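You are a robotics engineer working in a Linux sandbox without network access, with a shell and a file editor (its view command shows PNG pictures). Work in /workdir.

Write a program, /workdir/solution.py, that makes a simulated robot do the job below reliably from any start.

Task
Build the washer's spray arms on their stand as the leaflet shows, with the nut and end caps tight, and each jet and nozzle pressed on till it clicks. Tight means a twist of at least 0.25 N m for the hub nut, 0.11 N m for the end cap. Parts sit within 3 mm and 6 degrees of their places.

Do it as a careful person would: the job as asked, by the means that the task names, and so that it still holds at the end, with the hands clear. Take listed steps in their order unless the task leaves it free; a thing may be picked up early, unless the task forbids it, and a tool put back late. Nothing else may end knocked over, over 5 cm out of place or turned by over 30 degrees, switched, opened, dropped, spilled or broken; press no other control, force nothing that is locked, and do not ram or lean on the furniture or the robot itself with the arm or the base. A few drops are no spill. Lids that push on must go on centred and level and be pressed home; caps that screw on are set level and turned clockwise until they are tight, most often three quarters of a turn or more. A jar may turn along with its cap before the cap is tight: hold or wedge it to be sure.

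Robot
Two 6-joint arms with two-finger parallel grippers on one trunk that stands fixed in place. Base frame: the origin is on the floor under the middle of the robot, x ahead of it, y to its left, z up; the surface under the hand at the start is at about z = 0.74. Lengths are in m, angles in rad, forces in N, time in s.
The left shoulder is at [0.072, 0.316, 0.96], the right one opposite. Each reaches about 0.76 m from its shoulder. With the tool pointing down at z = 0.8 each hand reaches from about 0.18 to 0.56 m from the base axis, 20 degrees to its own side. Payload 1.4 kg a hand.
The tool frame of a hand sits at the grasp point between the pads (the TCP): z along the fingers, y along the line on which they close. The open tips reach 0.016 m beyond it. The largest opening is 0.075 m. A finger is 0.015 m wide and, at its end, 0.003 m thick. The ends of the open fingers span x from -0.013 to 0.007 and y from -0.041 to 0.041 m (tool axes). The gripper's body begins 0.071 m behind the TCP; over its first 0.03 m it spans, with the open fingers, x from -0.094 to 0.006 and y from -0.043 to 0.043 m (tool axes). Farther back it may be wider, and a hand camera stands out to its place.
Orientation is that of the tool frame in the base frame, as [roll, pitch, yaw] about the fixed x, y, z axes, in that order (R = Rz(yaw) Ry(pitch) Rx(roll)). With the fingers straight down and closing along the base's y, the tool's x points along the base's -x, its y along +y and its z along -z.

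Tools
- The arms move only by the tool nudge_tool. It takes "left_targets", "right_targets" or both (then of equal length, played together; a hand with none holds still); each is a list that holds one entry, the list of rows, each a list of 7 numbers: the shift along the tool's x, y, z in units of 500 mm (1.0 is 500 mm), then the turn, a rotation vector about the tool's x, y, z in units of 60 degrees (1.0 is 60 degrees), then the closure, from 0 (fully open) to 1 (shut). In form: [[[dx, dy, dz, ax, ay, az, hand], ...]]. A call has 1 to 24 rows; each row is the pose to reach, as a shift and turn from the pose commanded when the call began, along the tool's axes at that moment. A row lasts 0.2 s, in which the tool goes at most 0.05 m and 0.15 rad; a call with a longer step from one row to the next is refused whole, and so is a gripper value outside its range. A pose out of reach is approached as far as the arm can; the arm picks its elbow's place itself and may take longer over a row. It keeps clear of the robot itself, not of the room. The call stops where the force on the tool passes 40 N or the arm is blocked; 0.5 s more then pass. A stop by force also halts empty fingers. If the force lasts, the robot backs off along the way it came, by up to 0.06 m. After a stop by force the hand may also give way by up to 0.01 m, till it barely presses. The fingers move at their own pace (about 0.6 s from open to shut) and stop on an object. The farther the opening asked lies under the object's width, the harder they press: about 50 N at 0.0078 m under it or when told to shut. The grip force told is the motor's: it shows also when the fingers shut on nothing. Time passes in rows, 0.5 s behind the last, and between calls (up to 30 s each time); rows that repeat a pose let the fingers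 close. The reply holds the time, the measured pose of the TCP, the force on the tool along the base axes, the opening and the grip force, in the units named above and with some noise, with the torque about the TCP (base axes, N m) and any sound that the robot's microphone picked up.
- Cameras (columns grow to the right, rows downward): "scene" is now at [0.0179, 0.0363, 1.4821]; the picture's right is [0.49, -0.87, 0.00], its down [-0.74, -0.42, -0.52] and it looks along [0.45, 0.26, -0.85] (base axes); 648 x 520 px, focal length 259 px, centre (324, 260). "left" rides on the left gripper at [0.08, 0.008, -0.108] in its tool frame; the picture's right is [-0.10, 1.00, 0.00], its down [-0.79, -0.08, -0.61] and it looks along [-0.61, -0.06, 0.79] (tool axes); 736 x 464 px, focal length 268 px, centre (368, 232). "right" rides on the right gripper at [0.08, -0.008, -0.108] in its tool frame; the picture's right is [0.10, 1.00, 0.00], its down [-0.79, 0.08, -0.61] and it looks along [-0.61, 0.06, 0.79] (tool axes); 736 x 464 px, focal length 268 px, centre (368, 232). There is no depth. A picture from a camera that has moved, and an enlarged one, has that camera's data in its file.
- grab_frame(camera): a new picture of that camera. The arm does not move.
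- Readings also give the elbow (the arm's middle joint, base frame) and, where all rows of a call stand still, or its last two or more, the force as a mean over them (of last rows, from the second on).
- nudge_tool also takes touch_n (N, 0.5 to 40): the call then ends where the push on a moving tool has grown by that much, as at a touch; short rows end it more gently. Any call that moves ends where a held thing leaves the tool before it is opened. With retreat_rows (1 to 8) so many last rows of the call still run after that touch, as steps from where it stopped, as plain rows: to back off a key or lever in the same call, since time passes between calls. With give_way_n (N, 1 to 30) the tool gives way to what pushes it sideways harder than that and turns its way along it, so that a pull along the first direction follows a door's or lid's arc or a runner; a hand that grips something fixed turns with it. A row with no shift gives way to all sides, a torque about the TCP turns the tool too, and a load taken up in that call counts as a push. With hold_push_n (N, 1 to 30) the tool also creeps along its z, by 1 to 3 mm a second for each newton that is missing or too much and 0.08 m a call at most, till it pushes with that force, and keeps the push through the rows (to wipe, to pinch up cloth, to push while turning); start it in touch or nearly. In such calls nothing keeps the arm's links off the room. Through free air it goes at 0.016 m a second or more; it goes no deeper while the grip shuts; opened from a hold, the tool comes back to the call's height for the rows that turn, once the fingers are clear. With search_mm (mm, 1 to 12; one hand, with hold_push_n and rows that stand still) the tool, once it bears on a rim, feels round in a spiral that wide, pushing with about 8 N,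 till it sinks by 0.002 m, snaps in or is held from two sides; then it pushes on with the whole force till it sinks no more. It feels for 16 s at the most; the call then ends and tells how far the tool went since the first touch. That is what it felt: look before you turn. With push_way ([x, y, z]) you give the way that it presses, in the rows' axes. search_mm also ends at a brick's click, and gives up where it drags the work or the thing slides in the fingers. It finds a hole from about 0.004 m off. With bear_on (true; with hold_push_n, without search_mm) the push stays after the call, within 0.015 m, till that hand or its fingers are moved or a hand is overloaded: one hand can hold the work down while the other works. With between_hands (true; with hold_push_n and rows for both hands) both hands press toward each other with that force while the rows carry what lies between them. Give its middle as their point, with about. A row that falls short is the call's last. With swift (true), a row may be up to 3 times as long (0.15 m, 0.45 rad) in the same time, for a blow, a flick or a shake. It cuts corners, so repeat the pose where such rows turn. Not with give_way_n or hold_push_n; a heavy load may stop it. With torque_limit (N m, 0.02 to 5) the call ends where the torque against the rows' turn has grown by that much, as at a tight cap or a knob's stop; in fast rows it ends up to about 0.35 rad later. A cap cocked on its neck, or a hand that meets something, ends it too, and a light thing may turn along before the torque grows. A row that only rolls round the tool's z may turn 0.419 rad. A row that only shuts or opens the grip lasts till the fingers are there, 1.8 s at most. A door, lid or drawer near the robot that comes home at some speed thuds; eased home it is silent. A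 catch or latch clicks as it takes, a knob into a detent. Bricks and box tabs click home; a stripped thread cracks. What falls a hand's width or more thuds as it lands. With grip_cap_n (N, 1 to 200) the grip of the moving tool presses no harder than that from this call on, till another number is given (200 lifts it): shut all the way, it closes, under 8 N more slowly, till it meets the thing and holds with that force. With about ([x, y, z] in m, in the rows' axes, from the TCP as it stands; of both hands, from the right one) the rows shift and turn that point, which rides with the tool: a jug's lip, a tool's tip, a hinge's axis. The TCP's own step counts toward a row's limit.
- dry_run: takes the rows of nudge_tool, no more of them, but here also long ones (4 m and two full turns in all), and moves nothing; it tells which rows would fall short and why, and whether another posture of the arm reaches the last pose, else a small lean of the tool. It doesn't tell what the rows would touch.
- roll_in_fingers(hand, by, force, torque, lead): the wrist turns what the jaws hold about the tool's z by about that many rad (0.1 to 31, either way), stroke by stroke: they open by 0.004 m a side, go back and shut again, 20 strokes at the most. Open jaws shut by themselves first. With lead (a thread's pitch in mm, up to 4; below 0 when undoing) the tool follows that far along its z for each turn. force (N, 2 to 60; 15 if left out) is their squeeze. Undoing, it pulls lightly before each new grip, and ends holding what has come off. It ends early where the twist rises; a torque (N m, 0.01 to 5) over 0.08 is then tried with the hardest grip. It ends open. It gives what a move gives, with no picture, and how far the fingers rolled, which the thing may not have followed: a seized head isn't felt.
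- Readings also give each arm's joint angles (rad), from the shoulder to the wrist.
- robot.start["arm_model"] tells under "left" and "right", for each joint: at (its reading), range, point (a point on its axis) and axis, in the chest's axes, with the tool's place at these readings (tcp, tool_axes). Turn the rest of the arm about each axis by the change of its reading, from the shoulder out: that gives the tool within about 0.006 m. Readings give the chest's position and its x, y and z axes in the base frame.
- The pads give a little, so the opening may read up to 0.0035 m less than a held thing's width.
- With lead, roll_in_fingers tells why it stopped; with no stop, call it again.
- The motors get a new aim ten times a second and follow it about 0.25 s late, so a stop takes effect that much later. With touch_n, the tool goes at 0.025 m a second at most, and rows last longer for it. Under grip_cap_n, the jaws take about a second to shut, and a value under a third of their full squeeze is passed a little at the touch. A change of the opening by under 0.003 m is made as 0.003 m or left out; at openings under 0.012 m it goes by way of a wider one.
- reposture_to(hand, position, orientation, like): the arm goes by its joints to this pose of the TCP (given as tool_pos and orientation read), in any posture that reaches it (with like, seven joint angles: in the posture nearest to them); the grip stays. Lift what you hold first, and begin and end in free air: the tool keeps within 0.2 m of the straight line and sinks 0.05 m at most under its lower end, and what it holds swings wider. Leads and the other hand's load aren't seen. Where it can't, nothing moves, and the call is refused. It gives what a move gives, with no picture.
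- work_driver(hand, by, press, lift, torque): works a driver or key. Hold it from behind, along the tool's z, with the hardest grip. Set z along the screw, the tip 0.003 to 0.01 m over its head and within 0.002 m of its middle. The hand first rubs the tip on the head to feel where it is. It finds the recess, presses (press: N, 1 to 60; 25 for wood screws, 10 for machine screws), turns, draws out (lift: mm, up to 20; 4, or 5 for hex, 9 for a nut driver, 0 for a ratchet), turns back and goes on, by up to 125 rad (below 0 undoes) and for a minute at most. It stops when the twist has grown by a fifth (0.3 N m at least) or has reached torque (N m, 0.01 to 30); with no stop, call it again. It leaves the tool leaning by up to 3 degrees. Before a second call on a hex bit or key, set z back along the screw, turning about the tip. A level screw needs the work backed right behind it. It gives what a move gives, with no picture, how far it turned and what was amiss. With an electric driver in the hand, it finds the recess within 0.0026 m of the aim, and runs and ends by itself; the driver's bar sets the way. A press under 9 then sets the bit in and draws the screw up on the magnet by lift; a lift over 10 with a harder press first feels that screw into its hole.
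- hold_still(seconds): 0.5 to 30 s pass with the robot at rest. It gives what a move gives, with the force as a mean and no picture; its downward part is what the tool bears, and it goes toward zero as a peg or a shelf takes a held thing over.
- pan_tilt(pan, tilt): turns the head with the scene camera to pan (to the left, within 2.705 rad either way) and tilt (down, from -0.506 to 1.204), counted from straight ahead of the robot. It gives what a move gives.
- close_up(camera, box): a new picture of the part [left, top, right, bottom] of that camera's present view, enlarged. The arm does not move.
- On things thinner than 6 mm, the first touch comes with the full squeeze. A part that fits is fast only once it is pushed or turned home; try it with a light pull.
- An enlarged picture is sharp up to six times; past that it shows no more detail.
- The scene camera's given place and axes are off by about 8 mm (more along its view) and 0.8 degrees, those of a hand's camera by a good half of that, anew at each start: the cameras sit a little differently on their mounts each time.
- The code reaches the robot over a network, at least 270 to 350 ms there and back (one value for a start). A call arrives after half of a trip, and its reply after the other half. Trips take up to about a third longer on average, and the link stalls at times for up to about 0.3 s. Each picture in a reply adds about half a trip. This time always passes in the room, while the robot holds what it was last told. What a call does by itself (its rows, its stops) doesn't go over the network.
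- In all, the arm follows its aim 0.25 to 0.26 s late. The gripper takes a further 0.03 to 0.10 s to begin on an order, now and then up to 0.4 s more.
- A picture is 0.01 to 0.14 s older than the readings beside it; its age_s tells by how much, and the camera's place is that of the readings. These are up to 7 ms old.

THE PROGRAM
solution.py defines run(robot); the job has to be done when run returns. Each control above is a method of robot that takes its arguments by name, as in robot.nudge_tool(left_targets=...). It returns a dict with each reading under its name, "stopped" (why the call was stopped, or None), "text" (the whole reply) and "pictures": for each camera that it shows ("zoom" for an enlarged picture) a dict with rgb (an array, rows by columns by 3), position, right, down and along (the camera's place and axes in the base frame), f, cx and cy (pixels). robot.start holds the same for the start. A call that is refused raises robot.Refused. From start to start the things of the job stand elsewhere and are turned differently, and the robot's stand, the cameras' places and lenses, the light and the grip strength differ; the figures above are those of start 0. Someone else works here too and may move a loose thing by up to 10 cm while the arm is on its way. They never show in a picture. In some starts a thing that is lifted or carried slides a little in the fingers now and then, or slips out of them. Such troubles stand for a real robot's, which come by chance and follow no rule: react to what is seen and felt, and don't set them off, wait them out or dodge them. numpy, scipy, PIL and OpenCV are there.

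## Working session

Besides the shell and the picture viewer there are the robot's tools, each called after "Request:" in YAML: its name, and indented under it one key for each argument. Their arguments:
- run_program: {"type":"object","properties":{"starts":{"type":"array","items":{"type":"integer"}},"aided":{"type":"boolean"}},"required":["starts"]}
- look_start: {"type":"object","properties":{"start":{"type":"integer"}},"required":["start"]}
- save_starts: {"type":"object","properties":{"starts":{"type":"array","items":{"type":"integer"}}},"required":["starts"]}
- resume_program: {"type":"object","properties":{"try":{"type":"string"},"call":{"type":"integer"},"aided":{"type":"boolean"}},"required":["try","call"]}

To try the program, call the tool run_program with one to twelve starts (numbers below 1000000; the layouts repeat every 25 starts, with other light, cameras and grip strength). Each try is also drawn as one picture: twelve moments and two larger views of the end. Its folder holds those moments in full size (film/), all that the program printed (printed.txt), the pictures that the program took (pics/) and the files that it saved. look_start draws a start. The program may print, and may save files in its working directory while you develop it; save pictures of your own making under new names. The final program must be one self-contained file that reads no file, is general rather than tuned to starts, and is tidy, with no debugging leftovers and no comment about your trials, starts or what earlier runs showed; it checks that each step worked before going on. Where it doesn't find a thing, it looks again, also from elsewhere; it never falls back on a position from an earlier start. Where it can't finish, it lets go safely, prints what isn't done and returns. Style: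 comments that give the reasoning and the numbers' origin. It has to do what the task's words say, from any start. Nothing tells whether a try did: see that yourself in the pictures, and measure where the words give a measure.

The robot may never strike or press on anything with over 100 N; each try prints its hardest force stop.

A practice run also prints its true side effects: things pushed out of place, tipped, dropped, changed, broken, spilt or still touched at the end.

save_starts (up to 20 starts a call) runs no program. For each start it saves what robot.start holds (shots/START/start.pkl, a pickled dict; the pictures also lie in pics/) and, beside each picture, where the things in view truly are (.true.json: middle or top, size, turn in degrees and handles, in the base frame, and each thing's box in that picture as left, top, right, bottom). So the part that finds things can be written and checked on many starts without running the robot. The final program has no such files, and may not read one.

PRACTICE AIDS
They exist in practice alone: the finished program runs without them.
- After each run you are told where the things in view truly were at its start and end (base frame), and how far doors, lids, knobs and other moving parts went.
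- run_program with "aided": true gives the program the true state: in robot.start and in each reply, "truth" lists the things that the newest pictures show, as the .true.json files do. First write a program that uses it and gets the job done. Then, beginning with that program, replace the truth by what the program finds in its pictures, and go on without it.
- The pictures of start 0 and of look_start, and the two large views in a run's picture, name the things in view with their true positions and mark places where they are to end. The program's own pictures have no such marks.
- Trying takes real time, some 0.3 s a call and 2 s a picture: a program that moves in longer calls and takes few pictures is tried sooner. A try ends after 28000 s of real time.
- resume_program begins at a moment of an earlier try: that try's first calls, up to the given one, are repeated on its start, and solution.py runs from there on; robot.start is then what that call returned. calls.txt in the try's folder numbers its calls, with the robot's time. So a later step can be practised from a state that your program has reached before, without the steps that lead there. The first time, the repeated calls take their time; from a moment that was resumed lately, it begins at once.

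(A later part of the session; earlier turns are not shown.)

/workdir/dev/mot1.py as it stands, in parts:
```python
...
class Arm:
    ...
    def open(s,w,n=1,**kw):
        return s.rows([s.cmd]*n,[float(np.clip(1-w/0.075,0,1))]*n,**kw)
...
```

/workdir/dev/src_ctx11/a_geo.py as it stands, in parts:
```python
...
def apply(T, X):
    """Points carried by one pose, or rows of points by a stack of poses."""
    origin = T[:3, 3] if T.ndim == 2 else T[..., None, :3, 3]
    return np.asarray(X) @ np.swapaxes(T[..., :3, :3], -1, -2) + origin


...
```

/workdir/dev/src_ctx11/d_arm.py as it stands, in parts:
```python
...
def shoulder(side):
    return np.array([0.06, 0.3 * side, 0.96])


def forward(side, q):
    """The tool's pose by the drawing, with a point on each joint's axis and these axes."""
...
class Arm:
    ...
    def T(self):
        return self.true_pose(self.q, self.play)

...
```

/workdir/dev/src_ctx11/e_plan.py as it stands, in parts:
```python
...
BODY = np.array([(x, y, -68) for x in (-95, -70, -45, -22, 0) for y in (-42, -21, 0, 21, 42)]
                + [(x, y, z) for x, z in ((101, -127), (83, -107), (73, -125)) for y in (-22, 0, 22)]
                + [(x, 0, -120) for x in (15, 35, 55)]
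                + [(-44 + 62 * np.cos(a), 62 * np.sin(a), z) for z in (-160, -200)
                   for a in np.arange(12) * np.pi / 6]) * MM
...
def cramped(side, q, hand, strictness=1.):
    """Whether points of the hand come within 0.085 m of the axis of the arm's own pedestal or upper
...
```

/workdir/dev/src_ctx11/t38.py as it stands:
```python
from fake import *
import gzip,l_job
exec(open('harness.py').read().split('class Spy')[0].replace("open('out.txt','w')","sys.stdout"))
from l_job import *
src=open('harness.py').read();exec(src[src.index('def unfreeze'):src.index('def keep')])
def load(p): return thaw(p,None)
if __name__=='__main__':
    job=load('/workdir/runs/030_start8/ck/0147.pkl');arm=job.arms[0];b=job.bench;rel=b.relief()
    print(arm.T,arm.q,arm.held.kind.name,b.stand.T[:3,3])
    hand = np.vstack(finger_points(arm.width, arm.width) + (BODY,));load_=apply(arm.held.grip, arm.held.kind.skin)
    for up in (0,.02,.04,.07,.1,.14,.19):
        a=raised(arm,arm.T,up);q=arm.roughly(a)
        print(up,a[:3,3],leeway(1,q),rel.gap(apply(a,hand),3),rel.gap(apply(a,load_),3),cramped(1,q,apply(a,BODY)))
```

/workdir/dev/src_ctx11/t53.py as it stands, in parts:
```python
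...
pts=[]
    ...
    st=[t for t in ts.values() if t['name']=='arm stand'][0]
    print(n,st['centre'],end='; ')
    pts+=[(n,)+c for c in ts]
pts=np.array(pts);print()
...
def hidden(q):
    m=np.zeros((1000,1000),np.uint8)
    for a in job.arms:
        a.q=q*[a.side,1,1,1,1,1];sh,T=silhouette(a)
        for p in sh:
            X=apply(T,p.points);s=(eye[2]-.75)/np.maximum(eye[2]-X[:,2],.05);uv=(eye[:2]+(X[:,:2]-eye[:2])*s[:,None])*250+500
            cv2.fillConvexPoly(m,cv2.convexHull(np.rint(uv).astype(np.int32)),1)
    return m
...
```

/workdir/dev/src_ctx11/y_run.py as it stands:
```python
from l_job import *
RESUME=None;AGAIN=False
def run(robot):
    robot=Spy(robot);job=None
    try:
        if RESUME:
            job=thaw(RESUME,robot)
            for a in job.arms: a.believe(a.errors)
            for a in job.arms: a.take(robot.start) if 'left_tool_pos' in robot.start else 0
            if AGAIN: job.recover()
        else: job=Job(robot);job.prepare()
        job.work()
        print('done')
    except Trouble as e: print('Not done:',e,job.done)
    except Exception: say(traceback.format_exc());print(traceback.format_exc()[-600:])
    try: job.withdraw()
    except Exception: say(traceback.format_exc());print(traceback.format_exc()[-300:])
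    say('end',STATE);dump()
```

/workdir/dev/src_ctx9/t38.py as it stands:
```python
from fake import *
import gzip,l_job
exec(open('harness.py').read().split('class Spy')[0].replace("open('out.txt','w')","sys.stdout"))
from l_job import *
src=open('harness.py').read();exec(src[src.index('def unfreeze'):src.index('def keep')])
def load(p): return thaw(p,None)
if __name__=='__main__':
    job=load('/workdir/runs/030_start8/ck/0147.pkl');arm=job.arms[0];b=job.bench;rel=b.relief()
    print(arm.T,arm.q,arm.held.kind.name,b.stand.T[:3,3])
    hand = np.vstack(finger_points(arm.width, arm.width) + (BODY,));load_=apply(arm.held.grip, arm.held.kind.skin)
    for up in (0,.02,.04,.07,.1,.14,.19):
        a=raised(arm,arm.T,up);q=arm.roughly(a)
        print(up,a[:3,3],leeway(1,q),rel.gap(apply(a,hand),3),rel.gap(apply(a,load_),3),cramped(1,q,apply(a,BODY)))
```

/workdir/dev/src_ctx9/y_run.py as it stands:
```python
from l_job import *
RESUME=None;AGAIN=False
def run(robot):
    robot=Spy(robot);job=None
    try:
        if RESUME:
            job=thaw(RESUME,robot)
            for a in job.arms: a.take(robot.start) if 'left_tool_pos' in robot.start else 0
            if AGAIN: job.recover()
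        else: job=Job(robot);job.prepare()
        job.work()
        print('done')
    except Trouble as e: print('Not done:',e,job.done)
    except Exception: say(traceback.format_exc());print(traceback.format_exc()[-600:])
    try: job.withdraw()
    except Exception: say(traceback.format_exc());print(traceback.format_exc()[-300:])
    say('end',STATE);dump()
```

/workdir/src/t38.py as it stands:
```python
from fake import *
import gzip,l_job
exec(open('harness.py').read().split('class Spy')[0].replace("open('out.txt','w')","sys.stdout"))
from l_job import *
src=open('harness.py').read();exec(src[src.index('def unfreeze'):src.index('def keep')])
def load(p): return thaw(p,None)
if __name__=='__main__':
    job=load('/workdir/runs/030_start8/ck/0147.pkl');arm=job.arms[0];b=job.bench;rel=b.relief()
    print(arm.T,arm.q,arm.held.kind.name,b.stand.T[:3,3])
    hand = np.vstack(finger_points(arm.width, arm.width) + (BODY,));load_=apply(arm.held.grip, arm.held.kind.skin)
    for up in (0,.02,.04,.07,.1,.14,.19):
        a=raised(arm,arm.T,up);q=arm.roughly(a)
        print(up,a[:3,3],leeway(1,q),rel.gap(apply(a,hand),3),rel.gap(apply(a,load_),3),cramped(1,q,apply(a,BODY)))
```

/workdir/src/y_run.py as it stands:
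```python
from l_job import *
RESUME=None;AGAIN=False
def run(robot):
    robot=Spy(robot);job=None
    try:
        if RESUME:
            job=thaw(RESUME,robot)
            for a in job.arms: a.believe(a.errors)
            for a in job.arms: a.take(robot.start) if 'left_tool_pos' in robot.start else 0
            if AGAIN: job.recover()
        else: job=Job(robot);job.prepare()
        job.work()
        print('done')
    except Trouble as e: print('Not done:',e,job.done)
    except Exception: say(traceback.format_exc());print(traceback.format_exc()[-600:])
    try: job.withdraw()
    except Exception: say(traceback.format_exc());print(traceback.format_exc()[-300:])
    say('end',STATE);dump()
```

```bash
cd /workdir/src; cat > /tmp/e.py <<'EOF'
s=open('t53.py').read()
s=s[:s.index('ims=[]')].replace("print(n,st['centre'],end='; ')","pass")+'''
res=[]
for q in itertools.product((-.6,-.4,-.2,0,.3,1.2),(-.9,-.7,-.5,-.3),(.9,1.1,1.3,1.5,1.8),(.3,.6,.9,1.2)):
    q=np.r_[q,0,0];T,P,_=forward(1,q);r=(P[4]-shoulder(1))@[np.cos(q[0]),np.sin(q[0]),0]
    if r<.09 or cramped(1,q,apply(T,BODY),1.15) or T[2,3]<1.25: continue
    m=hidden(q);uv=np.rint(pts[:,1:3]*250+500).astype(int);h=m[uv[:,1],uv[:,0]]>0;h2=cv2.dilate(m,np.ones((21,21)))[uv[:,1],uv[:,0]]>0
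    res.append((h.sum()+h2.sum()/2,h.sum(),h2.sum(),q[:4],pts[h,0],T[:3,3],r))
res.sort(key=first)
for r in res[:8]+[r for r in res if r[3][0]==0][:3]+[r for r in res if r[3][0]==-.2][:3]: print(*r)
'''
open('t53.py','w').write(s)
EOF
python /tmp/e.py; python t53.py
```

```text
[0.004  0.0592 1.4863]

16.5 8 17 [-0.4 -0.5  1.3  0.3] [ 5.  6.  6.  6.  6.  6.  6. 10.] [0.3009 0.1982 1.4752] 0.09333084216258983
16.5 8 17 [-0.4 -0.5  1.3  0.6] [ 5.  6.  6.  6.  6.  6.  6. 10.] [0.3102 0.1942 1.4029] 0.10030477753718968
17.0 8 18 [-0.4 -0.5  1.3  0.9] [ 5.  6.  6.  6.  6.  6.  6. 10.] [0.2995 0.1987 1.3308] 0.1007646934915263
17.5 8 19 [-0.6 -0.5  1.3  0.3] [ 5.  6.  6.  6.  6.  6.  6. 10.] [0.2758 0.1523 1.4752] 0.09333084216258976
17.5 8 19 [-0.6 -0.5  1.3  0.6] [ 5.  6.  6.  6.  6.  6.  6. 10.] [0.2842 0.1466 1.4029] 0.10030477753718958
18.0 9 18 [-0.4 -0.5  1.5  0.3] [ 5.  6.  6.  6.  6.  6.  6.  6. 10.] [0.346  0.1791 1.3964] 0.13847721645520894
18.0 9 18 [-0.2 -0.5  1.3  0.3] [ 5.  6.  6.  6.  6.  6.  6. 10. 19.] [0.3163 0.248  1.4752] 0.09333084216258977
18.0 9 18 [-0.2 -0.5  1.3  0.6] [ 5.  6.  6.  6.  6.  6.  6. 10. 19.] [0.3262 0.246  1.4029] 0.10030477753718962
19.0 9 20 [ 0.  -0.5  1.3  0.3] [ 5.  6.  6.  6.  6.  6.  6. 10. 19.] [0.3215 0.3    1.4752] 0.0933308421625898
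19.0 9 20 [ 0.  -0.5  1.3  0.6] [ 5.  6.  6.  6.  6.  6.  6. 10. 19.] [0.3317 0.3    1.4029] 0.10030477753718964
19.0 9 20 [ 0.  -0.5  1.3  0.9] [ 5.  6.  6.  6.  6.  6.  6. 10. 19.] [0.32   0.3    1.3308] 0.10076469349152628
18.0 9 18 [-0.2 -0.5  1.3  0.3] [ 5.  6.  6.  6.  6.  6.  6. 10. 19.] [0.3163 0.248  1.4752] 0.09333084216258977
18.0 9 18 [-0.2 -0.5  1.3  0.6] [ 5.  6.  6.  6.  6.  6.  6. 10. 19.] [0.3262 0.246  1.4029] 0.10030477753718962
18.0 9 18 [-0.2 -0.5  1.3  0.9] [ 5.  6.  6.  6.  6.  6.  6. 10. 19.] [0.3148 0.2483 1.3308] 0.10076469349152625
```

```bash
cd /workdir/src && wc -l [a-p]_*.py harness.py y_run.py && cat i_hands.py
```

```text
    81 a_geo.py
   278 b_vis.py
    89 c_parts.py
   369 d_arm.py
   224 e_plan.py
    96 f_cal.py
    91 g_find.py
   266 h_bench.py
   281 i_hands.py
   258 j_mount.py
   274 k_survey.py
   167 l_job.py
    66 harness.py
    18 y_run.py
  2558 total
from h_bench import *
# ---------------------------------------------------------------- taking and laying down

HOVER = 0.055
PARK = np.array([0, -0.7, 1.3, 0.9, 0, 0])      # folded over the shoulder, where it hides least from the head


def fold(arm, relief):
    travel(arm, arm.true_pose(PARK * [arm.side, 1, 1, 1, 1, 1], 0), relief, rest=0)
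    arm.parked = True


def park(arm, bench):
    if not arm.parked:
        fold(arm, bench.relief())


def wake(arm, bench):
    """Only one arm is over the table at a time."""
    park(arm.other, bench)
    if arm.parked:
        arm.restate()       # a stop of the other arm resets this one's command, too
        arm.parked = False


def go(arm, goal, bench, rest=3):
    wake(arm, bench)
    travel(arm, goal, bench.relief(), rest)


def span_of(kind, reach):
    return min(2 * (kind.radius + reach) + kind.height, 0.4)


def refit_surroundings(view, bench, part):
    """The fingers pass within millimetres of boards and neighbours, so those are measured in the
    same picture as the part."""
    for i, T in enumerate(bench.boards):
        if np.all(np.abs(apply(inv(T), part.middle)[:2]) < (0.175 + 0.05, 0.11 + 0.05)):
            prior = stiffness(np.eye(3), [0.004, 0.004, 0.002], [0.002, 0.002, 0.01])
            behind = view.behind(view.hiders + [(p.kind.shape, p.T) for p in bench.loose()])
            seen, share, _ = refine([behind], BOARD, T, T, prior, np.array([8, 6, 4, 2.5, 1.5]) * MM, DARK, 1500)
            say('      board', i, round(share, 2), mmdeg(diff(seen, T)))  #DBG
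            if share > 0.6:
                bench.boards[i] = level(seen)
    for other in bench.loose():
        if other is not part and other.kind.round and norm(other.middle - part.middle) < 0.04 + other.kind.radius + part.kind.width / 2:
            rating, T = locate(view, other.kind, other.middle, flat(lowest(other.kind, other.T)), 0.008, [other.T[:3, :3]])
            if rating > other.kind.convincing:
                other.T = shift(other.T, (middle(other.kind, T) - other.middle) * [1, 1, 0])


def inspect(arms, bench, part):
    """Finds how a part lies, from close by; if need be from a second side."""
    kind, relief = part.kind, bench.relief()
    arm = min(arms, key=lambda arm: norm(part.middle - shoulder(arm.side)))
    places = viewpoints(arm, part.middle + kind.height / 2 * UP, relief, 0.19 if kind.round else 0.24)
    others = [P for P in places if angle_between(P[:3, 0], places[0][:3, 0]) > 0.7] or places
    for place, reach in zip(places[:1] + others[:1], (0.016, 0.035)):
        go(arm, place, bench)
        view = arm.look(part.middle, max(0.13, span_of(kind, reach + 0.005)), bench.assembly())
        refit_surroundings(view, bench, part)
        view.hiders += bench.edges()
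        ground = bench.ground(kind)
        rating, T = locate(view, kind, part.middle, ground, reach, attitudes(kind, part.T[:3, :3]))
        say('   inspect', kind.name, round(rating, 2), mmdeg(middle(kind, T) - part.middle), T[:3, 2], 'ground', round(lowest(kind, T), 4))  #DBG
        show(view, [(kind.shape, T)] + [(BOARD + r + p, B) for r, p, B in zip(RESTS, PEGS, bench.boards)], 'inspect %s %.2f' % (kind.name, rating), count=kind.edge_count * 3); keep(view, 'inspect', kind=kind, pose=T)  #DBG
        if rating > kind.convincing + kind.lookalike / 2:
            part.T = squared(kind, T, ground)
            return
    bench.letdowns.append((kind, part.middle))
    raise Trouble('the %s is not where it was' % kind.name)


def fit_grip(view, kind, T, expected):
    """The pose of a part in the fingers at T, its rating and the share of its edges that are met.
    The pads centre and square it, but it may lie anywhere along them, and may swivel. An outline
    alone may pass a swivel off as a change of distance, so a poor fit is tried from other starts."""
    X = middle(kind, expected)
    search = Search(view.patch(X, min(kind.radius, 0.12) + 0.022, np.clip(kind.radius / 28, 0.3 * MM, MM)), kind.tint)
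    prior, fits = stiffness(T[:3, :3], [0.004, 0.002, 0.004], [0.03, 0.1, 0.03]), []
    for swivel, farther in itertools.product((0, -1, 1, -2, 2, -3, 3), (0, -0.003, 0.003)):
        guess = pose(rotm(swivel * (10 if kind.round else 2) * DEG * T[:3, 1]), X) @ shift(expected, -X)
        start = search.best(kind.shape, shift(guess, farther * unit(X - view.eye)), 0.008)[1]
        seen, share, _ = refine([view], kind.shape, start, guess, prior, np.array([2, 1.3, 0.8, 0.5, 0.35]) * MM,
                                kind.tint, 2 * kind.edge_count)
        rating = search.map(kind.shape, seen, 0, kind.edge_count)[0, 0]
        fits.append((share + rating - 0.02 * abs(swivel) - 5 * abs(farther), seen, rating, share))
        if share > (0.88 if kind.round else 0.65):
            break
    return max(fits, key=first)[1:]


def see_grip(arm):
    """Measures how the part sits between the fingers."""
    part, T = arm.held, arm.T
    kind, expected = part.kind, T @ part.grip
    view = arm.look(middle(kind, expected), span_of(kind, 0.012))
    seen, rating, share = fit_grip(view, kind, T, expected)
    say('   grip', kind.name, round(rating, 2), round(share, 2), 'change', mmdeg(diff(inv(T) @ seen, part.grip)), 'middle', mmdeg(middle(kind, inv(T) @ seen)), 'width', arm.width)  #DBG
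    show(view, [(kind.shape, seen)], 'grip %s %.2f' % (kind.name, rating), count=kind.edge_count * 3); keep(view, 'grip', kind=kind, pose=seen, tool=T, width=arm.width)  #DBG
    if arm.width < kind.width - 0.005 or rating < kind.convincing - 0.15 and share < 0.5:
        raise Trouble('the %s is no longer in the fingers' % kind.name)
    part.grip = inv(T) @ seen


def approach(arm, bench, part, goal):
    """Hovers over the part for a last look. Gives the goal, moved along with the part."""
    kind, ground = part.kind, flat(lowest(part.kind, part.T))
    go(arm, backed(arm, goal, HOVER), bench)
    view = arm.look(part.middle, span_of(kind, 0.022), bench.assembly() + bench.edges())
    rating, T = locate(view, kind, part.middle, ground, 0.018, [part.T[:3, :3]])
    say('   hover', kind.name, round(rating, 2), mmdeg(diff(T, part.T)))  #DBG
    show(view, [(kind.shape, T)], 'hover %s %.2f' % (kind.name, rating), count=kind.edge_count * 3); keep(view, 'hover', kind=kind, pose=T)  #DBG
    if kind.round and not kind.reversible and rating < kind.convincing + 0.1:
        other = locate(view, kind, part.middle, ground, 0.018, [part.T[:3, :3] @ rx(np.pi)])
        say('   other way round', round(other[0], 2))  #DBG
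        if other[0] > max(rating + 0.1, kind.convincing):
            part.T = other[1]
            raise NoWay('the %s lies the other way round' % kind.name)
    if rating < kind.convincing - 0.1:
        raise Trouble('the %s has been moved' % kind.name)
    # The size in the picture tells the height only to 2 mm, and a grip too high is worse than one too low.
    X = middle(kind, T)
    T = shift(T, view.on_level(view.project(X), min(X[2], (X[2] + part.middle[2]) / 2)) - X)
    goal = shift(goal, middle(kind, T) - part.middle) if kind.round else T @ inv(part.T) @ goal
    part.T = T
    return within_reach(arm, goal, 0.003)


def pick(arm, bench, part, stance, slack=0.002):
    """Takes the part; the fingers may stay `slack` wider than it is."""
    kind, (goal, roomy) = part.kind, stance
    arm.jaws(opening(kind, roomy))
    goal = approach(arm, bench, part, goal)
    arm.line(backed(arm, goal, 0.03), backed(arm, goal, 0.006 * (1 - abs(goal[2, 1]))))
    arm.poise(goal, TIP, 1.3 * MM, kind.round and abs(part.T[2, 2]) > 0.9, -0.002)
    high = arm.dip(goal, TIP)
    grip = inv(arm.T) @ part.T
    if high < 0.007:
        arm.jaws(0)
    say('   shut', arm.width, arm.reply[arm.hand + '_finger_force'], mmdeg(diff(arm.T, goal)))  #DBG
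    if high >= 0.007 or not -0.004 < arm.width - kind.width < slack:
        arm.jaws(opening(kind, roomy))
        arm.line(backed(arm, arm.T, HOVER))
        bench.letdowns.append((kind, part.middle))
        raise Trouble('the fingers missed the %s' % kind.name)
    part.grip, part.perched, arm.held = shift(grip, [0, -middle(kind, grip)[1], 0]), False, part
    arm.line(raised(arm, arm.T, 0.04), rest=3)


def let_go(arm, roomy, rise=0.04):
    part = arm.held
    part.T = arm.T @ part.grip
    arm.jaws(max(opening(part.kind, roomy), min(arm.width + 0.01, OPEN)))
    arm.held = part.grip = None
    arm.line(backed(arm, arm.T, rise), rest=1)


def lay(arm, goal, X, roomy):
    """Lets the held part down on the table at X, with the hand turned as in `goal`."""
    part = arm.held
    # Aiming 1.5 mm too low costs under a newton, and spares the part a fall.
    down = resting(part.kind, (goal @ part.grip)[:3, :3], X, flat(TABLE - 1.5 * MM))
    goal = within_reach(arm, down @ inv(part.grip), 0.02)
    arm.line(raised(arm, goal, 0.02), raised(arm, goal, 0.008))
    arm.dip(goal, TIP)
    say('   put', mmdeg(diff(arm.T, goal)))  #DBG
    let_go(arm, roomy)


def put(arm, bench, stance, T):
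    part, (goal, roomy) = arm.held, stance
    go(arm, raised(arm, goal, 0.04), bench)
    see_grip(arm)
    lay(arm, goal, middle(part.kind, T), roomy)
    part.T = resting(part.kind, T[:3, :3], part.middle, flat(TABLE))


def set_down(arm, bench):
    """Lays the held part on a free spot, leaning as it does now."""
    part = arm.held
    part.T = arm.T @ part.grip
    poses = places_for(bench, part, [rz(a) @ part.T[:3, :3] for a in np.arange(0, 360, 20) * DEG])
    goals = np.reshape(poses, (-1, 4, 4)) @ inv(part.grip)
    cost = effort(arm, shift(goals, 0.004 * UP), bench.relief(), arm.width, opening(part.kind, True))
    cost += 3 * norm(goals[:, :3, 3] - arm.T[:3, 3])
    if not np.isfinite(cost).any():
        raise Trouble('found no place to lay the %s down' % part.kind.name)
    best = cost.argmin()
    go(arm, raised(arm, goals[best], 0.04), bench)
    lay(arm, goals[best], middle(part.kind, poses[best]), True)


def hand_poses(arm, X, rolls):
    """Poses with the fingertips at X, from all the sides and slants that may come into question."""
    heading, tilt, roll = (a.ravel() for a in np.meshgrid(np.arange(-90, 91, 7.5), np.arange(-10, 73, 2), rolls))
    R = pointing(heading_of(X - shoulder(arm.side)) + heading * DEG, tilt * DEG) @ rz(roll * DEG)
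    return pose(R, X - R @ TIP)


def snatch(arms, bench, part):
    """Takes a part by any grip that holds, such as end to end, and lays it down nearer.
    Gives whether there was such a grip."""
    kind, relief, options = part.kind, bench.relief(part), []
    diagonal = np.hypot(kind.width, kind.height)
    for arm, depth in itertools.product(arms, (6, 3)):
        # Fingertips that end at the middle would squirt the part out.
        P = hand_poses(arm, part.middle + 2 * MM * UP, [0]) @ pose(p=[0, 0, depth * MM])
        askew = np.sin(2 * angle_between(P[:, :3, 1], part.T[:3, 2])) ** 2
        cost = effort(arm, P, relief, kind.width, opening(kind, True)) + askew + np.abs(P[:, 2, 0]) - depth / 2
        options.append((cost.min(), arm, P[cost.argmin()]))
    cost, arm, goal = min(options, key=first)
    if np.isfinite(cost):
        pick(arm, bench, part, (goal, True), diagonal + 0.002 - kind.width)
        set_down(arm, bench)
    return np.isfinite(cost)


def rake(arms, bench, part):
    """Draws a part some centimetres nearer, or away from its neighbours, with the shut fingers
    on the far edge of its top. On its side the hand reaches 3 cm farther than it can grip."""
    kind, relief, options = part.kind, bench.relief(part), []
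    rim = apply(part.T, kind.points)
    for arm, angle in itertools.product(arms, np.arange(-180, 180, 22.5) * DEG):
        way = rz(angle) @ unit((shoulder(arm.side) - part.middle) * [1, 1, 0])
        path = part.middle + np.arange(1, 11)[:, None] * 0.005 * way
        clear = relief.height(path[:, None] + circle(kind.width / 2 / MM, 0, n=8), 0).max(1) < rim[:, 2].min() + 0.003
        length = 0.005 * np.argmin(np.r_[clear & bench.on_table(path, 0.05), False])
        X = np.r_[(part.middle - way * kind.width * 0.6)[:2], rim[:, 2].max()]
        P = hand_poses(arm, X, [-90, 0, 90])
        P = shift(P, (X[2] - apply(P, finger_points(0, 0)[0])[..., 2].min(1))[:, None] * UP)
        cost = sum(effort(arm, shift(P, d - 0.004 * UP), relief, 0, 0, upright=False) for d in (0, length * way))
        cost += 2 * P[:, :3, 2] @ way + 2 * angle ** 2 + 100 * (0.05 - length)
        if length > 0.015:
            options.append((cost.min(), arm, P[cost.argmin()], length * way))
    cost, arm, goal, stroke = min(options, key=first, default=(np.inf, None, None, None))
    if not np.isfinite(cost):
        raise Trouble('no hand can get at the %s' % kind.name)
    say('   rake', round(cost, 1), arm.hand, mmdeg(stroke), 'tilt', round(angle_between(goal[:3, 2], -UP) / DEG), goal[:3, 0])  #DBG
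    arm.jaws(0)
    goal = approach(arm, bench, part, goal)
    arm.line(raised(arm, goal, 0.025), raised(arm, goal, 0.006))
    arm.settle(goal, TIP, 2 * MM)
    arm.line(shift(goal, -0.004 * UP), shift(goal, stroke - 0.005 * UP), step=0.005)
    say('   raked', mmdeg(diff(arm.T, goal)))  #DBG
    arm.line(raised(arm, arm.T, 0.04))
    part.T = shift(part.T, 0.4 * stroke)       # it slips from under the fingers at some point


def drag_stand(arm, bench, grip, way):
    """Slides the stand along the table by its post."""
    arm.jaws(0.05)
    go(arm, raised(arm, bench.stand.T @ grip, 0.1), bench)
    T = see_stand(arm, bench)
    goal = T @ grip
    arm.line(raised(arm, goal, 0.06), goal)
    arm.settle(goal, TIP, 2 * MM)
    arm.jaws(0)
    say('   post', arm.width, mmdeg(diff(arm.T, goal)))  #DBG
    if arm.width > 0.012:
        grip = inv(T) @ arm.T
        # The first steps only bend the soft joints, till they pull with the 20 N that it takes.
        path = steps(T, shift(way[-1], (T[2, 3] - TABLE) * UP), 0.02, 0.07)
        for P in path[:1] + path + path[-1:]:
            arm.strain(P @ grip)
            say('   dragged', mmdeg(diff(arm.T, P @ grip)), arm.reply[arm.hand + '_force'], arm.width)  #DBG
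        arm.relax()
        bench.stand.T = level(arm.T @ inv(grip))
    arm.jaws(0.05)
    arm.line(raised(arm, arm.T, 0.1), rest=3)
    bench.stand.T = level(see_stand(arm, bench))


def see_stand(arm, bench):
    view = arm.look(bench.stand.T[:3, 3] + 0.03 * UP, 0.26, bench.assembly(bench.stand))
    seen = sight_stand(view, bench.stand.T, 0.025, 31 * DEG)
    show(view, [(STAND.shape, seen[0] if seen else bench.stand.T)], 'stand', count=1500)  #DBG
    if not seen:
        raise Trouble('the stand is not where it was')
    return seen[0]
```

```bash
cd /workdir/src && cat k_survey.py l_job.py y_run.py
```

```text
from j_mount import *
# ---------------------------------------------------------------- finding things in plan views

STARK = 10      # grey levels a pixel; the boards and the plate stand out far more than shadows do


def blur(image, sigma):
    return cv2.GaussianBlur(image, (0, 0), sigma)


def peaks(score, plan, z, apart, count):
    """The places of the highest local maxima of a score over a plan, and their scores."""
    v, u = np.nonzero((score >= cv2.dilate(score, np.ones((2 * int(apart) + 1,) * 2))) & (score > 0))
    k = np.argsort(-score[v, u])[:count]
    return list(zip(plan.on_level(np.c_[u[k], v[k]], z), score[v, u][k]))


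def mosaic(views, X, half, grain):
    """One plan from pictures that were taken from one place, each laid over those before it."""
    plan = views[0].patch(X, half, grain, -UP)
    for view in views[1:]:
        tile = view.patch(X, half, grain, -UP)
        k = tile.valid > 0
        if k.any():
            # The exposure differs from picture to picture.
            plan.image[k] = tile.image[k] * np.median((plan.image[k][::50] + 1) / (tile.image[k][::50] + 1), 0)
    return plan


def find_stand(view):
    """The stand is the blue patch within reach that has the plate's outline."""
    grain = 4 * MM
    plan = view.patch(np.array([0.3, 0, TABLE]), 0.55, grain, -UP)
    blue = np.log(plan.image + 20) @ np.float32(BLUE) * plan.valid
    search, tries = Search(plan, BLUE, STARK), []
    for X, score in peaks(blur(blue, 0.035 / grain) - blur(blue, 0.09 / grain), plan, TABLE + 0.014, 0.08 / grain, 3):
        for yaw in np.arange(0, 180, 4) * DEG:
            rating, T = search.best(STAND.shape[:1], pose(rz(yaw), [*X[:2], TABLE]), 0.05)
            tries.append((rating * score ** 2, rating, T))
    _, rating, T = max(tries, key=first, default=(0, 0, None))
    say('   rating', rating)  #DBG
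    if rating < 0.25:
        raise Trouble('the stand is not in sight')
    return T


def find_boards(view, stand):
    """The frame of the two boards, which lie 0.61 m apart with the stand between them."""
    search = Search(view.patch(stand[:3, 3], 0.65, 4 * MM, -UP), DARK, STARK)
    both = [block(0, y, 175, 110, 8) for y in (305, -305)]
    rating, T = max((search.best(both, pose(rz(heading_of(stand[:3, 3]) + yaw), stand[:3, 3]), 0.16, 200)
                     for yaw in np.arange(-70, 71, 2) * DEG), key=first)
    say('   rating', rating)  #DBG
    if rating < 0.25:
        raise Trouble('the boards are not in sight')
    return T


def fit_flat(plan, shape, T, tint, spread):
    """The pose of a thing that lies flat near T and its weight matrix, or None. A camera that is not yet
    levelled sees it off in height and lean as well, by `spread` times 15 mm and 1 degree."""
    search, away = Search(plan.patch(T[:3, 3], 0.27, 3 * MM, -UP), tint, STARK), unit(T[:3, 3] - plan.eye)
    T = max((search.best(shape[:1], moved(T, np.r_[away * d * spread, UP * yaw]), 0.045, 200)
             for yaw in np.arange(-8, 9, 2) * DEG for d in np.arange(-5, 6) * 0.012), key=first)[1]
    prior = stiffness(np.eye(3), [0.02, 0.02, 0.015 * spread], [spread * DEG, spread * DEG, 0.1])
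    rough = refine([plan], shape[:1], T, T, prior, np.array([10, 8, 6, 4, 3]) * MM, tint)[0]
    T, share, H = refine([plan], shape, rough, T, prior, np.array([3, 2, 2]) * MM, None if shape[1:] else tint, 500)
    say('   flat', round(share, 2), mmdeg(diff(T, level(T)))[2:5], mmdeg(np.sqrt(np.diag(np.linalg.inv(H)))))  #DBG
    return (T, H) if share > 0.65 else None


def levelling(camera, fits):
    """The camera's error, as the least motion of it that lays these things flat on the table."""
    x = np.zeros(6)
    for _ in range(4):
        H, pull = stiffness(camera[:3, :3], [0.006, 0.006, 0.015], DEG), np.zeros(6)
        for T, weight in fits:
            J = np.eye(6)[2:5] + np.outer([1, 0, 0], np.r_[0, 0, 0, np.cross((T - camera)[:3, 3], UP)])
            W = np.linalg.inv(np.linalg.inv(weight)[2:5, 2:5] + np.diag([1.5 * MM, 0.3 * DEG, 0.3 * DEG]) ** 2)
            miss = diff(level(T), T)[2:5]
            W /= 1 + (miss - J @ x) @ W @ (miss - J @ x) / 4 * x.any()
            H, pull = H + J.T @ W @ J, pull + J.T @ W @ miss
        x = np.linalg.solve(H, pull)
    return moved(camera, x) @ inv(camera)


def covered(view, things, margin):
    """The pixels that these things take up, widened by so many pixels."""
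    mask = np.zeros_like(view.valid)
    for shape, T in things:
        for piece in shape:
            X = apply(inv(view.T) @ T, piece.points)
            uv = X[:, :2] / np.maximum(X[:, 2:], 0.05) * view.f + view.centre
            cv2.fillConvexPoly(mask, cv2.convexHull(np.rint(uv).astype(np.int32)), 1)
    return cv2.dilate(mask, np.ones((2 * int(margin) + 1,) * 2)) > 0


def standing_out(plan, grain, slabs):
    """How the colours differ from the ground's, which is the median of the 70 mm around once
    the slabs on the table have been evened out."""
    colours = np.log(plan.image + 20)
    for slab in slabs:
        inside = covered(plan, [slab], 0) & (plan.valid > 0)
        outside = covered(plan, [slab], 0.03 / grain) & (plan.valid > 0) & ~inside
        if inside.any() and outside.any():
            colours[inside] += np.median(colours[outside], 0) - np.median(colours[inside], 0)
    return colours - cv2.medianBlur(np.uint8(colours * 36 + 0.5), 2 * int(0.035 / grain) + 1) / np.float32(36)


def find_arm(plan, bench, kind):
    """The best place for a spray arm in the plan: its rating and pose."""
    tries = []
    for X in apply(bench.frame, [[-0.05, y, 0.012] for y in (-0.3, 0, 0.3)]):
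        search = Search(plan.patch(X, 0.42, 2.5 * MM, -UP), None, 2.5)
        tries += [search.best(kind.shape, pose(rz(yaw), X), 0.24, 200) for yaw in np.arange(0, 180, 2.5) * DEG]
    places = []
    for _, T in sorted(tries, key=first, reverse=True):
        if len(places) < 3 and all(norm((T - P)[:3, 3]) > 0.03 for P in places):
            places.append(T)
    return max((locate(plan, kind, middle(kind, T), bench.ground(kind), 0.02, attitudes(kind, T[:3, :3])) for T in places),
               key=first)


def find_parts(plan, bench, lenience=0.):
    """Adds to the bench as many of the missing parts as the plan shows. The most distinct kinds
    go first, and what is found is left out of the later searches."""
    wanted, grain = bench.missing(), 2 * MM
    standing = bench.assembly(bench.stand) + [(STAND.shape[1:], bench.stand.T)]
    plan = plan.behind(bench.fixtures + standing + [(part.kind.shape, part.T) for part in bench.loose()])
    coarse = plan.patch(plan.on_level(plan.size // 2, TABLE + 0.015), plan.size[0] / 2 * MM, grain, -UP)
    colours = standing_out(coarse, grain, [(BOARD, T) for T in bench.boards] + [(STAND.shape[:1], bench.stand.T)])
    pixels = np.moveaxis(np.indices(coarse.size), 0, -1).swapaxes(0, 1)
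    colours[(coarse.valid == 0) | ~bench.on_table(coarse.on_level(pixels, TABLE), 0.02)] = 0
    for kind, hue in ((WASH_ARM, None), (RINSE_ARM, None), (JET, BLUE), (NOZZLE, RED), (SPACER, GREEN),
                      (WASHER, None), (RING, None), (CAP, DARK), (NUT, None)):
        count, fits = wanted.count(kind), []
        if count and not kind.round:
            fits = [find_arm(plan, bench, kind)]
        elif count:
            colours[covered(coarse, plan.hiders, 2)] = 0
            score = blur(norm(colours) if hue is None else colours @ np.float32(hue), 0.55 * kind.radius / grain)
            ground = bench.ground(kind)
            for X, strength in peaks(score, coarse, TABLE + 0.015, kind.radius / grain, count + (6 if hue is None else 2)):
                rating, T = locate(plan, kind, X, ground, 0.5 * kind.radius + 0.006, attitudes(kind, None))
                fits.append((rating - 0.15 + min(strength, 0.5 if hue is None else 0.35) / 2, T))
                say('      cand', kind.name, round(rating, 2), round(strength, 2), X)  #DBG
        fits = [(rating - 0.12 * bench.let_down(kind, middle(kind, T)), T) for rating, T in fits]
        for rating, T in sorted(fits, key=first, reverse=True):
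            part = Part(kind, squared(kind, T, bench.ground(kind)))
            if count and bench.room_for(part) and rating > kind.convincing + kind.lookalike - lenience:
                count -= 1
                bench.parts.append(part)
                plan.hiders.append((kind.shape, T))
                say('   found', kind.name, round(rating, 2), part.middle, round(angle_between(T[:3, 2], UP) / DEG))  #DBG


# ---------------------------------------------------------------- looking over the table

def silhouette(arm):
    """Hulls round the arm's links, wide enough for an arm that is not yet calibrated."""
    T, joints, _ = forward(arm.side, arm.q + arm.twist(arm.q, 0))
    ball = np.vstack([circle(np.sqrt(1 - z * z), z, n=8) for z in (-0.9, 0, 0.9)]) / MM
    chain = [(joints[1], 0.1), (joints[2], 0.075), (joints[3], 0.075), (T[:3, 3], 0.075)]
    return [Solid(np.vstack([a + r * ball, b + s * ball])) for (a, r), (b, s) in zip(chain, chain[1:])], arm.base


class Head:
    """The scene camera, with what is known of the error in its mount."""

    def __init__(self, robot, arms):
        self.robot, self.arms, self.error, self.whole = robot, arms, np.eye(4), None

    def view(self, X=None):
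        """The whole picture, or enlarged round the points X; the arms are left out."""
        box = None
        if X is not None:
            uv = View.of(self.whole, camera_pose(self.whole) @ self.error).project(X)
            size = np.ptp(uv, axis=0) * [np.shape(self.whole['rgb'])[0] / np.shape(self.whole['rgb'])[1], 1]
            box = zoom_box(self.whole, (uv.min(0) + uv.max(0)) / 2, size.max())
        picture = snapshot(self.robot, 'scene', box)
        if X is None:
            self.whole = picture
        view = View.of(picture, camera_pose(picture) @ self.error)
        view.valid[covered(view, [silhouette(arm) for arm in self.arms], 0)] = 0
        return view

    def tiles(self, frame):
        """The table in six close-ups, which are twice as sharp as the whole picture."""
        return [self.view(apply(frame, oblong(180, 240, 0) + [x, y, 0])) for x in (-0.205, 0.095) for y in (-0.42, 0, 0.42)]


def first_look(head):
    """Finds the stand and the boards, levels the camera by them, and finds the parts."""
    for pan in (None, 0., 0.8, -0.8):
        if pan is not None:
            head.robot.pan_tilt(pan=pan, tilt=1.)
        whole = head.view()
        try:
            stand = find_stand(whole)
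            frame = find_boards(whole, stand)
            break
        except Trouble as trouble:
            print(trouble)
    else:
        raise Trouble('found the stand and the boards nowhere')
    views = [whole] + head.tiles(frame)
    plan = mosaic(views, frame[:3, 3], 0.7, MM)
    fits = [fit_flat(plan, STAND.shape, stand, BLUE, 1) or (stand, None)]
    fits += [fit_flat(plan, BOARD, T, DARK, 1) or (T, None) for T in (frame @ pose(p=[0, y, 0]) for y in BOARD_Y)]
    correction = levelling(whole.T, [fit for fit in fits if fit[1] is not None])
    head.error = head.error @ inv(whole.T) @ correction @ whole.T
    for view in views:
        view.T = correction @ view.T
    stand, *boards = (level(correction @ T) for T, _ in fits)
    bench = Bench(stand, level(correction @ frame), boards)
    plan = mosaic(views, bench.frame[:3, 3] + 0.015 * UP, 0.7, MM)
    find_parts(plan, bench)
    show_bench(plan, bench)  #DBG
    return bench


def see_stand_from_afar(head, bench, views):
    """Finds the stand anew, wherever it may have been pushed. Gives how far that is."""
    before = bench.stand.T
    plan = mosaic(views, before[:3, 3], 0.4, MM)
    for look in (lambda: before, lambda: find_stand(views[0])):
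        bench.stand.T = look()
        # The plate looks the same both ways round, but what is on it may not.
        bench.stand.T = bench.stand.T @ pose(rz(np.pi * (bench.stand.T[:3, 0] @ before[:3, 0] < 0)))
        fit = fit_flat(plan.behind(bench.assembly(bench.stand)), STAND.shape, bench.stand.T, BLUE, 0.15)
        bench.stand.T = level(fit[0]) if fit else before
        if fit:
            return norm((bench.stand.T - before)[:3, 3])
    return 0.


def survey(head, bench, lenience):
    """Finds all that lies loose anew."""
    for arm in head.arms:
        park(arm, bench)
    views = [head.view()] + head.tiles(bench.frame)
    see_stand_from_afar(head, bench, views)
    plan = mosaic(views, bench.frame[:3, 3] + 0.015 * UP, 0.7, MM)
    hidden = [part for part in bench.loose() if not part.perched and not bench.let_down(part.kind, part.middle)
              and not plan.shows(plan.project(apply(part.T, part.kind.skin))).all()]
    bench.parts = [part for part in bench.parts if part.seat or part.perched]
    # Doubtful finds come last, lest a part be taken for a missing one that looks much like it.
    for allowed in sorted({0, lenience}):
        find_parts(plan, bench, allowed)
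    # What the parked arms hide is taken to lie where it did, till a hand camera tells otherwise.
    for part in hidden:
        if part.kind in bench.missing() and bench.room_for(part):
            bench.parts.append(part)
    show_bench(plan, bench)  #DBG


def search(arms, bench):
    """Goes over the table with the hand cameras, for parts that the head cannot see."""
    grid = [(0, 0.305), (0, -0.305), (-0.2, 0), (-0.25, 0.28), (-0.05, 0.54), (0.2, 0.42),
            (-0.25, -0.28), (-0.05, -0.54), (0.2, -0.42), (0.05, 0), (-0.28, 0.54), (-0.28, -0.54)]
    for X in apply(bench.frame, np.c_[grid, np.full(len(grid), 0.015)]):
        if not bench.missing():
            return
        arm = min(arms, key=lambda arm: norm(X - shoulder(arm.side)))
        for place in viewpoints(arm, X, bench.relief(), 0.3)[:1]:
            go(arm, place, bench)
            view = arm.look()
            view.valid[covered(view, view.hiders, 4)] = 0
            plan = view.behind([]).patch(X, 0.25, MM, -UP)
            for i, T in enumerate(bench.boards):
                fit = norm(T[:3, 3] - X) < 0.1 and fit_flat(plan, BOARD, T, DARK, 0.2)
                bench.boards[i] = level(fit[0]) if fit else T
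            find_parts(plan, bench, -0.06)      # from so near, a real part rates higher
            show_bench(plan, bench)  #DBG
from k_survey import *
# ---------------------------------------------------------------- the job

class Job:
    def __init__(self, robot):
        self.robot, self.bench, self.done = robot, None, 0
        self.arms = [Arm(robot, hand) for hand in SIDES]
        self.arms[0].other, self.arms[1].other = self.arms[::-1]
        self.head, self.dice, self.setbacks = Head(robot, self.arms), np.random.default_rng(0), 0

    def persist(self, step, *arguments, tries=7):
        """Takes a step; after a setback it frees the hands, looks again and starts the step anew."""
        for self.setbacks in range(tries):
            try:
                if self.setbacks:
                    self.recover()
                return step(*arguments)
            except (Trouble, self.robot.Refused) as trouble:
                print('Setback:', trouble)
                say('SETBACK', trouble, [(f.name, f.lineno) for f in traceback.extract_tb(trouble.__traceback__)][1:]); checkpoint(self, 'setback')  #DBG
        raise Trouble('too many setbacks')

    def free_hands(self):
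        for arm in self.arms:
            if not arm.parked:
                arm.restate()
                if arm.held and arm.width > arm.held.kind.width - 0.005:
                    set_down(arm, self.bench)
                if arm.held:
                    self.bench.parts.remove(arm.held)
                    arm.held = None
                if arm.closure > 0.97:
                    arm.jaws(arm.width + 0.016)

    def recover(self):
        self.free_hands()
        if self.bench:
            survey(self.head, self.bench, 0.03 * (self.setbacks - 1))

    def look_round(self):
        # Nothing on the table that the arms start over is taller than the stand's 0.125 m.
        for arm in self.arms:
            fold(arm, Relief(np.full(CELLS, TABLE + 0.125, np.float32), []))
        self.bench = first_look(self.head)

    def calibrate(self, arm):
        bench = self.bench
        wake(arm, bench)
        calibrate(arm, bench.stand.T, bench.relief(), self.dice)
        park(arm, bench)
        views = [self.head.view(), self.head.view(apply(bench.stand.T, oblong(200, 200, 0)))]
        if see_stand_from_afar(self.head, bench, views) > 0.008:
            raise Trouble('the stand was moved while the %s arm took its bearings' % arm.hand)

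    def whim(self, arm, poses):
        return self.dice.uniform(0, 1.5 * min(self.setbacks, 2), len(poses))

    def get_at(self, part):
        """Does something about a part that allows none of the usual grips."""
        arms, bench = self.arms, self.bench
        if part.kind.round and snatch(arms, bench, part):
            return
        other = blocker(arms, bench, part)
        say('   blocker', other and other.kind.name)  #DBG
        if other:
            self.fetch(other, None)
        elif part.kind.round:
            rake(arms, bench, part)
        else:
            raise Trouble('no hand can get at the %s' % part.kind.name)

    def fetch(self, part, seat):
        """Lays the part down and takes it anew as often as it needs to be turned over, handed
        over or drawn nearer. Gives the arm that holds it and its stance at the seat; without
        a seat, it leaves the part on a free spot."""
        arms, bench = self.arms, self.bench
        known = part.perched
        for _ in range(10):
            if not known:
                inspect(arms, bench, part)
            way, known = next_move(arms, bench, part, seat, self.whim), False
            try:
                if way is None:
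                    self.get_at(part)
                    continue
                arm, take, give, T = way
                pick(arm, bench, part, take)
            except NoWay:
                if any(arm.held for arm in arms):
                    raise
                # The last look found it farther off, or turned; the way is planned anew from that look.
                known = True
                continue
            see_grip(arm)
            if T is None:
                return arm, give
            put(arm, bench, give, T)
            if seat is None:
                return
        raise Trouble('the %s does not come to lie right' % part.kind.name)

    def place_stand(self):
        """Slides the stand to where the hands can work on it, after clearing its way."""
        arms, bench = self.arms, self.bench
        search(arms, bench)
        for drags_left in (2, 1, 0):
            arm, grip, way = plan_stand(arms, bench) if drags_left and not handy(bench) else (None, None, bench.stand.T[None])
            bench.reserved = [(STAND.shape[:1], T) for T in way]
            bench.reserved += [(s.kind.shape, bench.place_of(s, way[-1])) for s in bench.seats if not s.kind.round]
            for part in bench.loose():
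                if in_the_way(part, way):
                    self.fetch(part, None)
            if arm is None:
                return
            drag_stand(arm, bench, grip, way)

    def look_at(self, seat):
        """A part that has slipped from the fingers may have fallen on to its seat."""
        arms, bench = self.arms, self.bench
        part = Part(seat.kind, bench.place_of(seat))
        arm = min(arms, key=lambda arm: norm(part.middle - shoulder(arm.side)))
        for place in viewpoints(arm, part.middle + seat.depth * UP, bench.relief(), 0.19)[:1]:
            go(arm, place, bench)
            part.T, off = see_mounted(arm, bench, seat, None, 0.6)
            if part.T is not None:
                bench.parts.append(part)
                part.perched = seat.kind in (JET, NOZZLE) or off[2] > seat.catch + 0.004
                if not part.perched:
                    part.seat, seat.part = seat, part

    def fill(self, seat):
        arms, bench, kind = self.arms, self.bench, seat.kind
        if seat.part is None and self.setbacks and kind in bench.missing():
            self.look_at(seat)
        if seat.part is None:
            if not bench.loose(kind):
                search(arms, bench)
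            if not bench.loose(kind):
                raise Trouble('found no %s' % kind.name)
            X = bench.place_of(seat)[:3, 3]
            part = min(bench.loose(kind), key=lambda p: norm(p.middle - X) - p.perched + self.dice.uniform(0, 0.3 * self.setbacks))
            arm, stance = self.fetch(part, seat)
            carrier = mount(arm, bench, seat, stance, self.dice)
            if not seat.catch:
                check(arm, bench, seat, carrier, 0.004 + 0.001 * self.setbacks)
        if kind in (NUT, CAP):
            tighten(arms, bench, seat)

    def work(self):
        for seat in self.bench.seats[self.done:]:
            say('---- seat', self.done, seat.kind.name)  #DBG
            self.persist(self.fill, seat)
            self.done += 1
            checkpoint(self, seat.kind.name)  #DBG

    def prepare(self):
        self.persist(self.look_round, tries=2)
        for arm in self.arms:
            self.persist(self.calibrate, arm, tries=3)
        checkpoint(self, 'calibrated')  #DBG
        self.persist(self.place_stand)
        checkpoint(self, 'placed')  #DBG

    def withdraw(self):
        self.free_hands()
        for arm in self.arms if self.bench else ():
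            park(arm, self.bench)
from l_job import *
RESUME=None;AGAIN=False
def run(robot):
    robot=Spy(robot);job=None
    try:
        if RESUME:
            job=thaw(RESUME,robot)
            for a in job.arms: a.believe(a.errors)
            for a in job.arms: a.take(robot.start) if 'left_tool_pos' in robot.start else 0
            if AGAIN: job.recover()
        else: job=Job(robot);job.prepare()
        job.work()
        print('done')
    except Trouble as e: print('Not done:',e,job.done)
    except Exception: say(traceback.format_exc());print(traceback.format_exc()[-600:])
    try: job.withdraw()
    except Exception: say(traceback.format_exc());print(traceback.format_exc()[-300:])
    say('end',STATE);dump()
```

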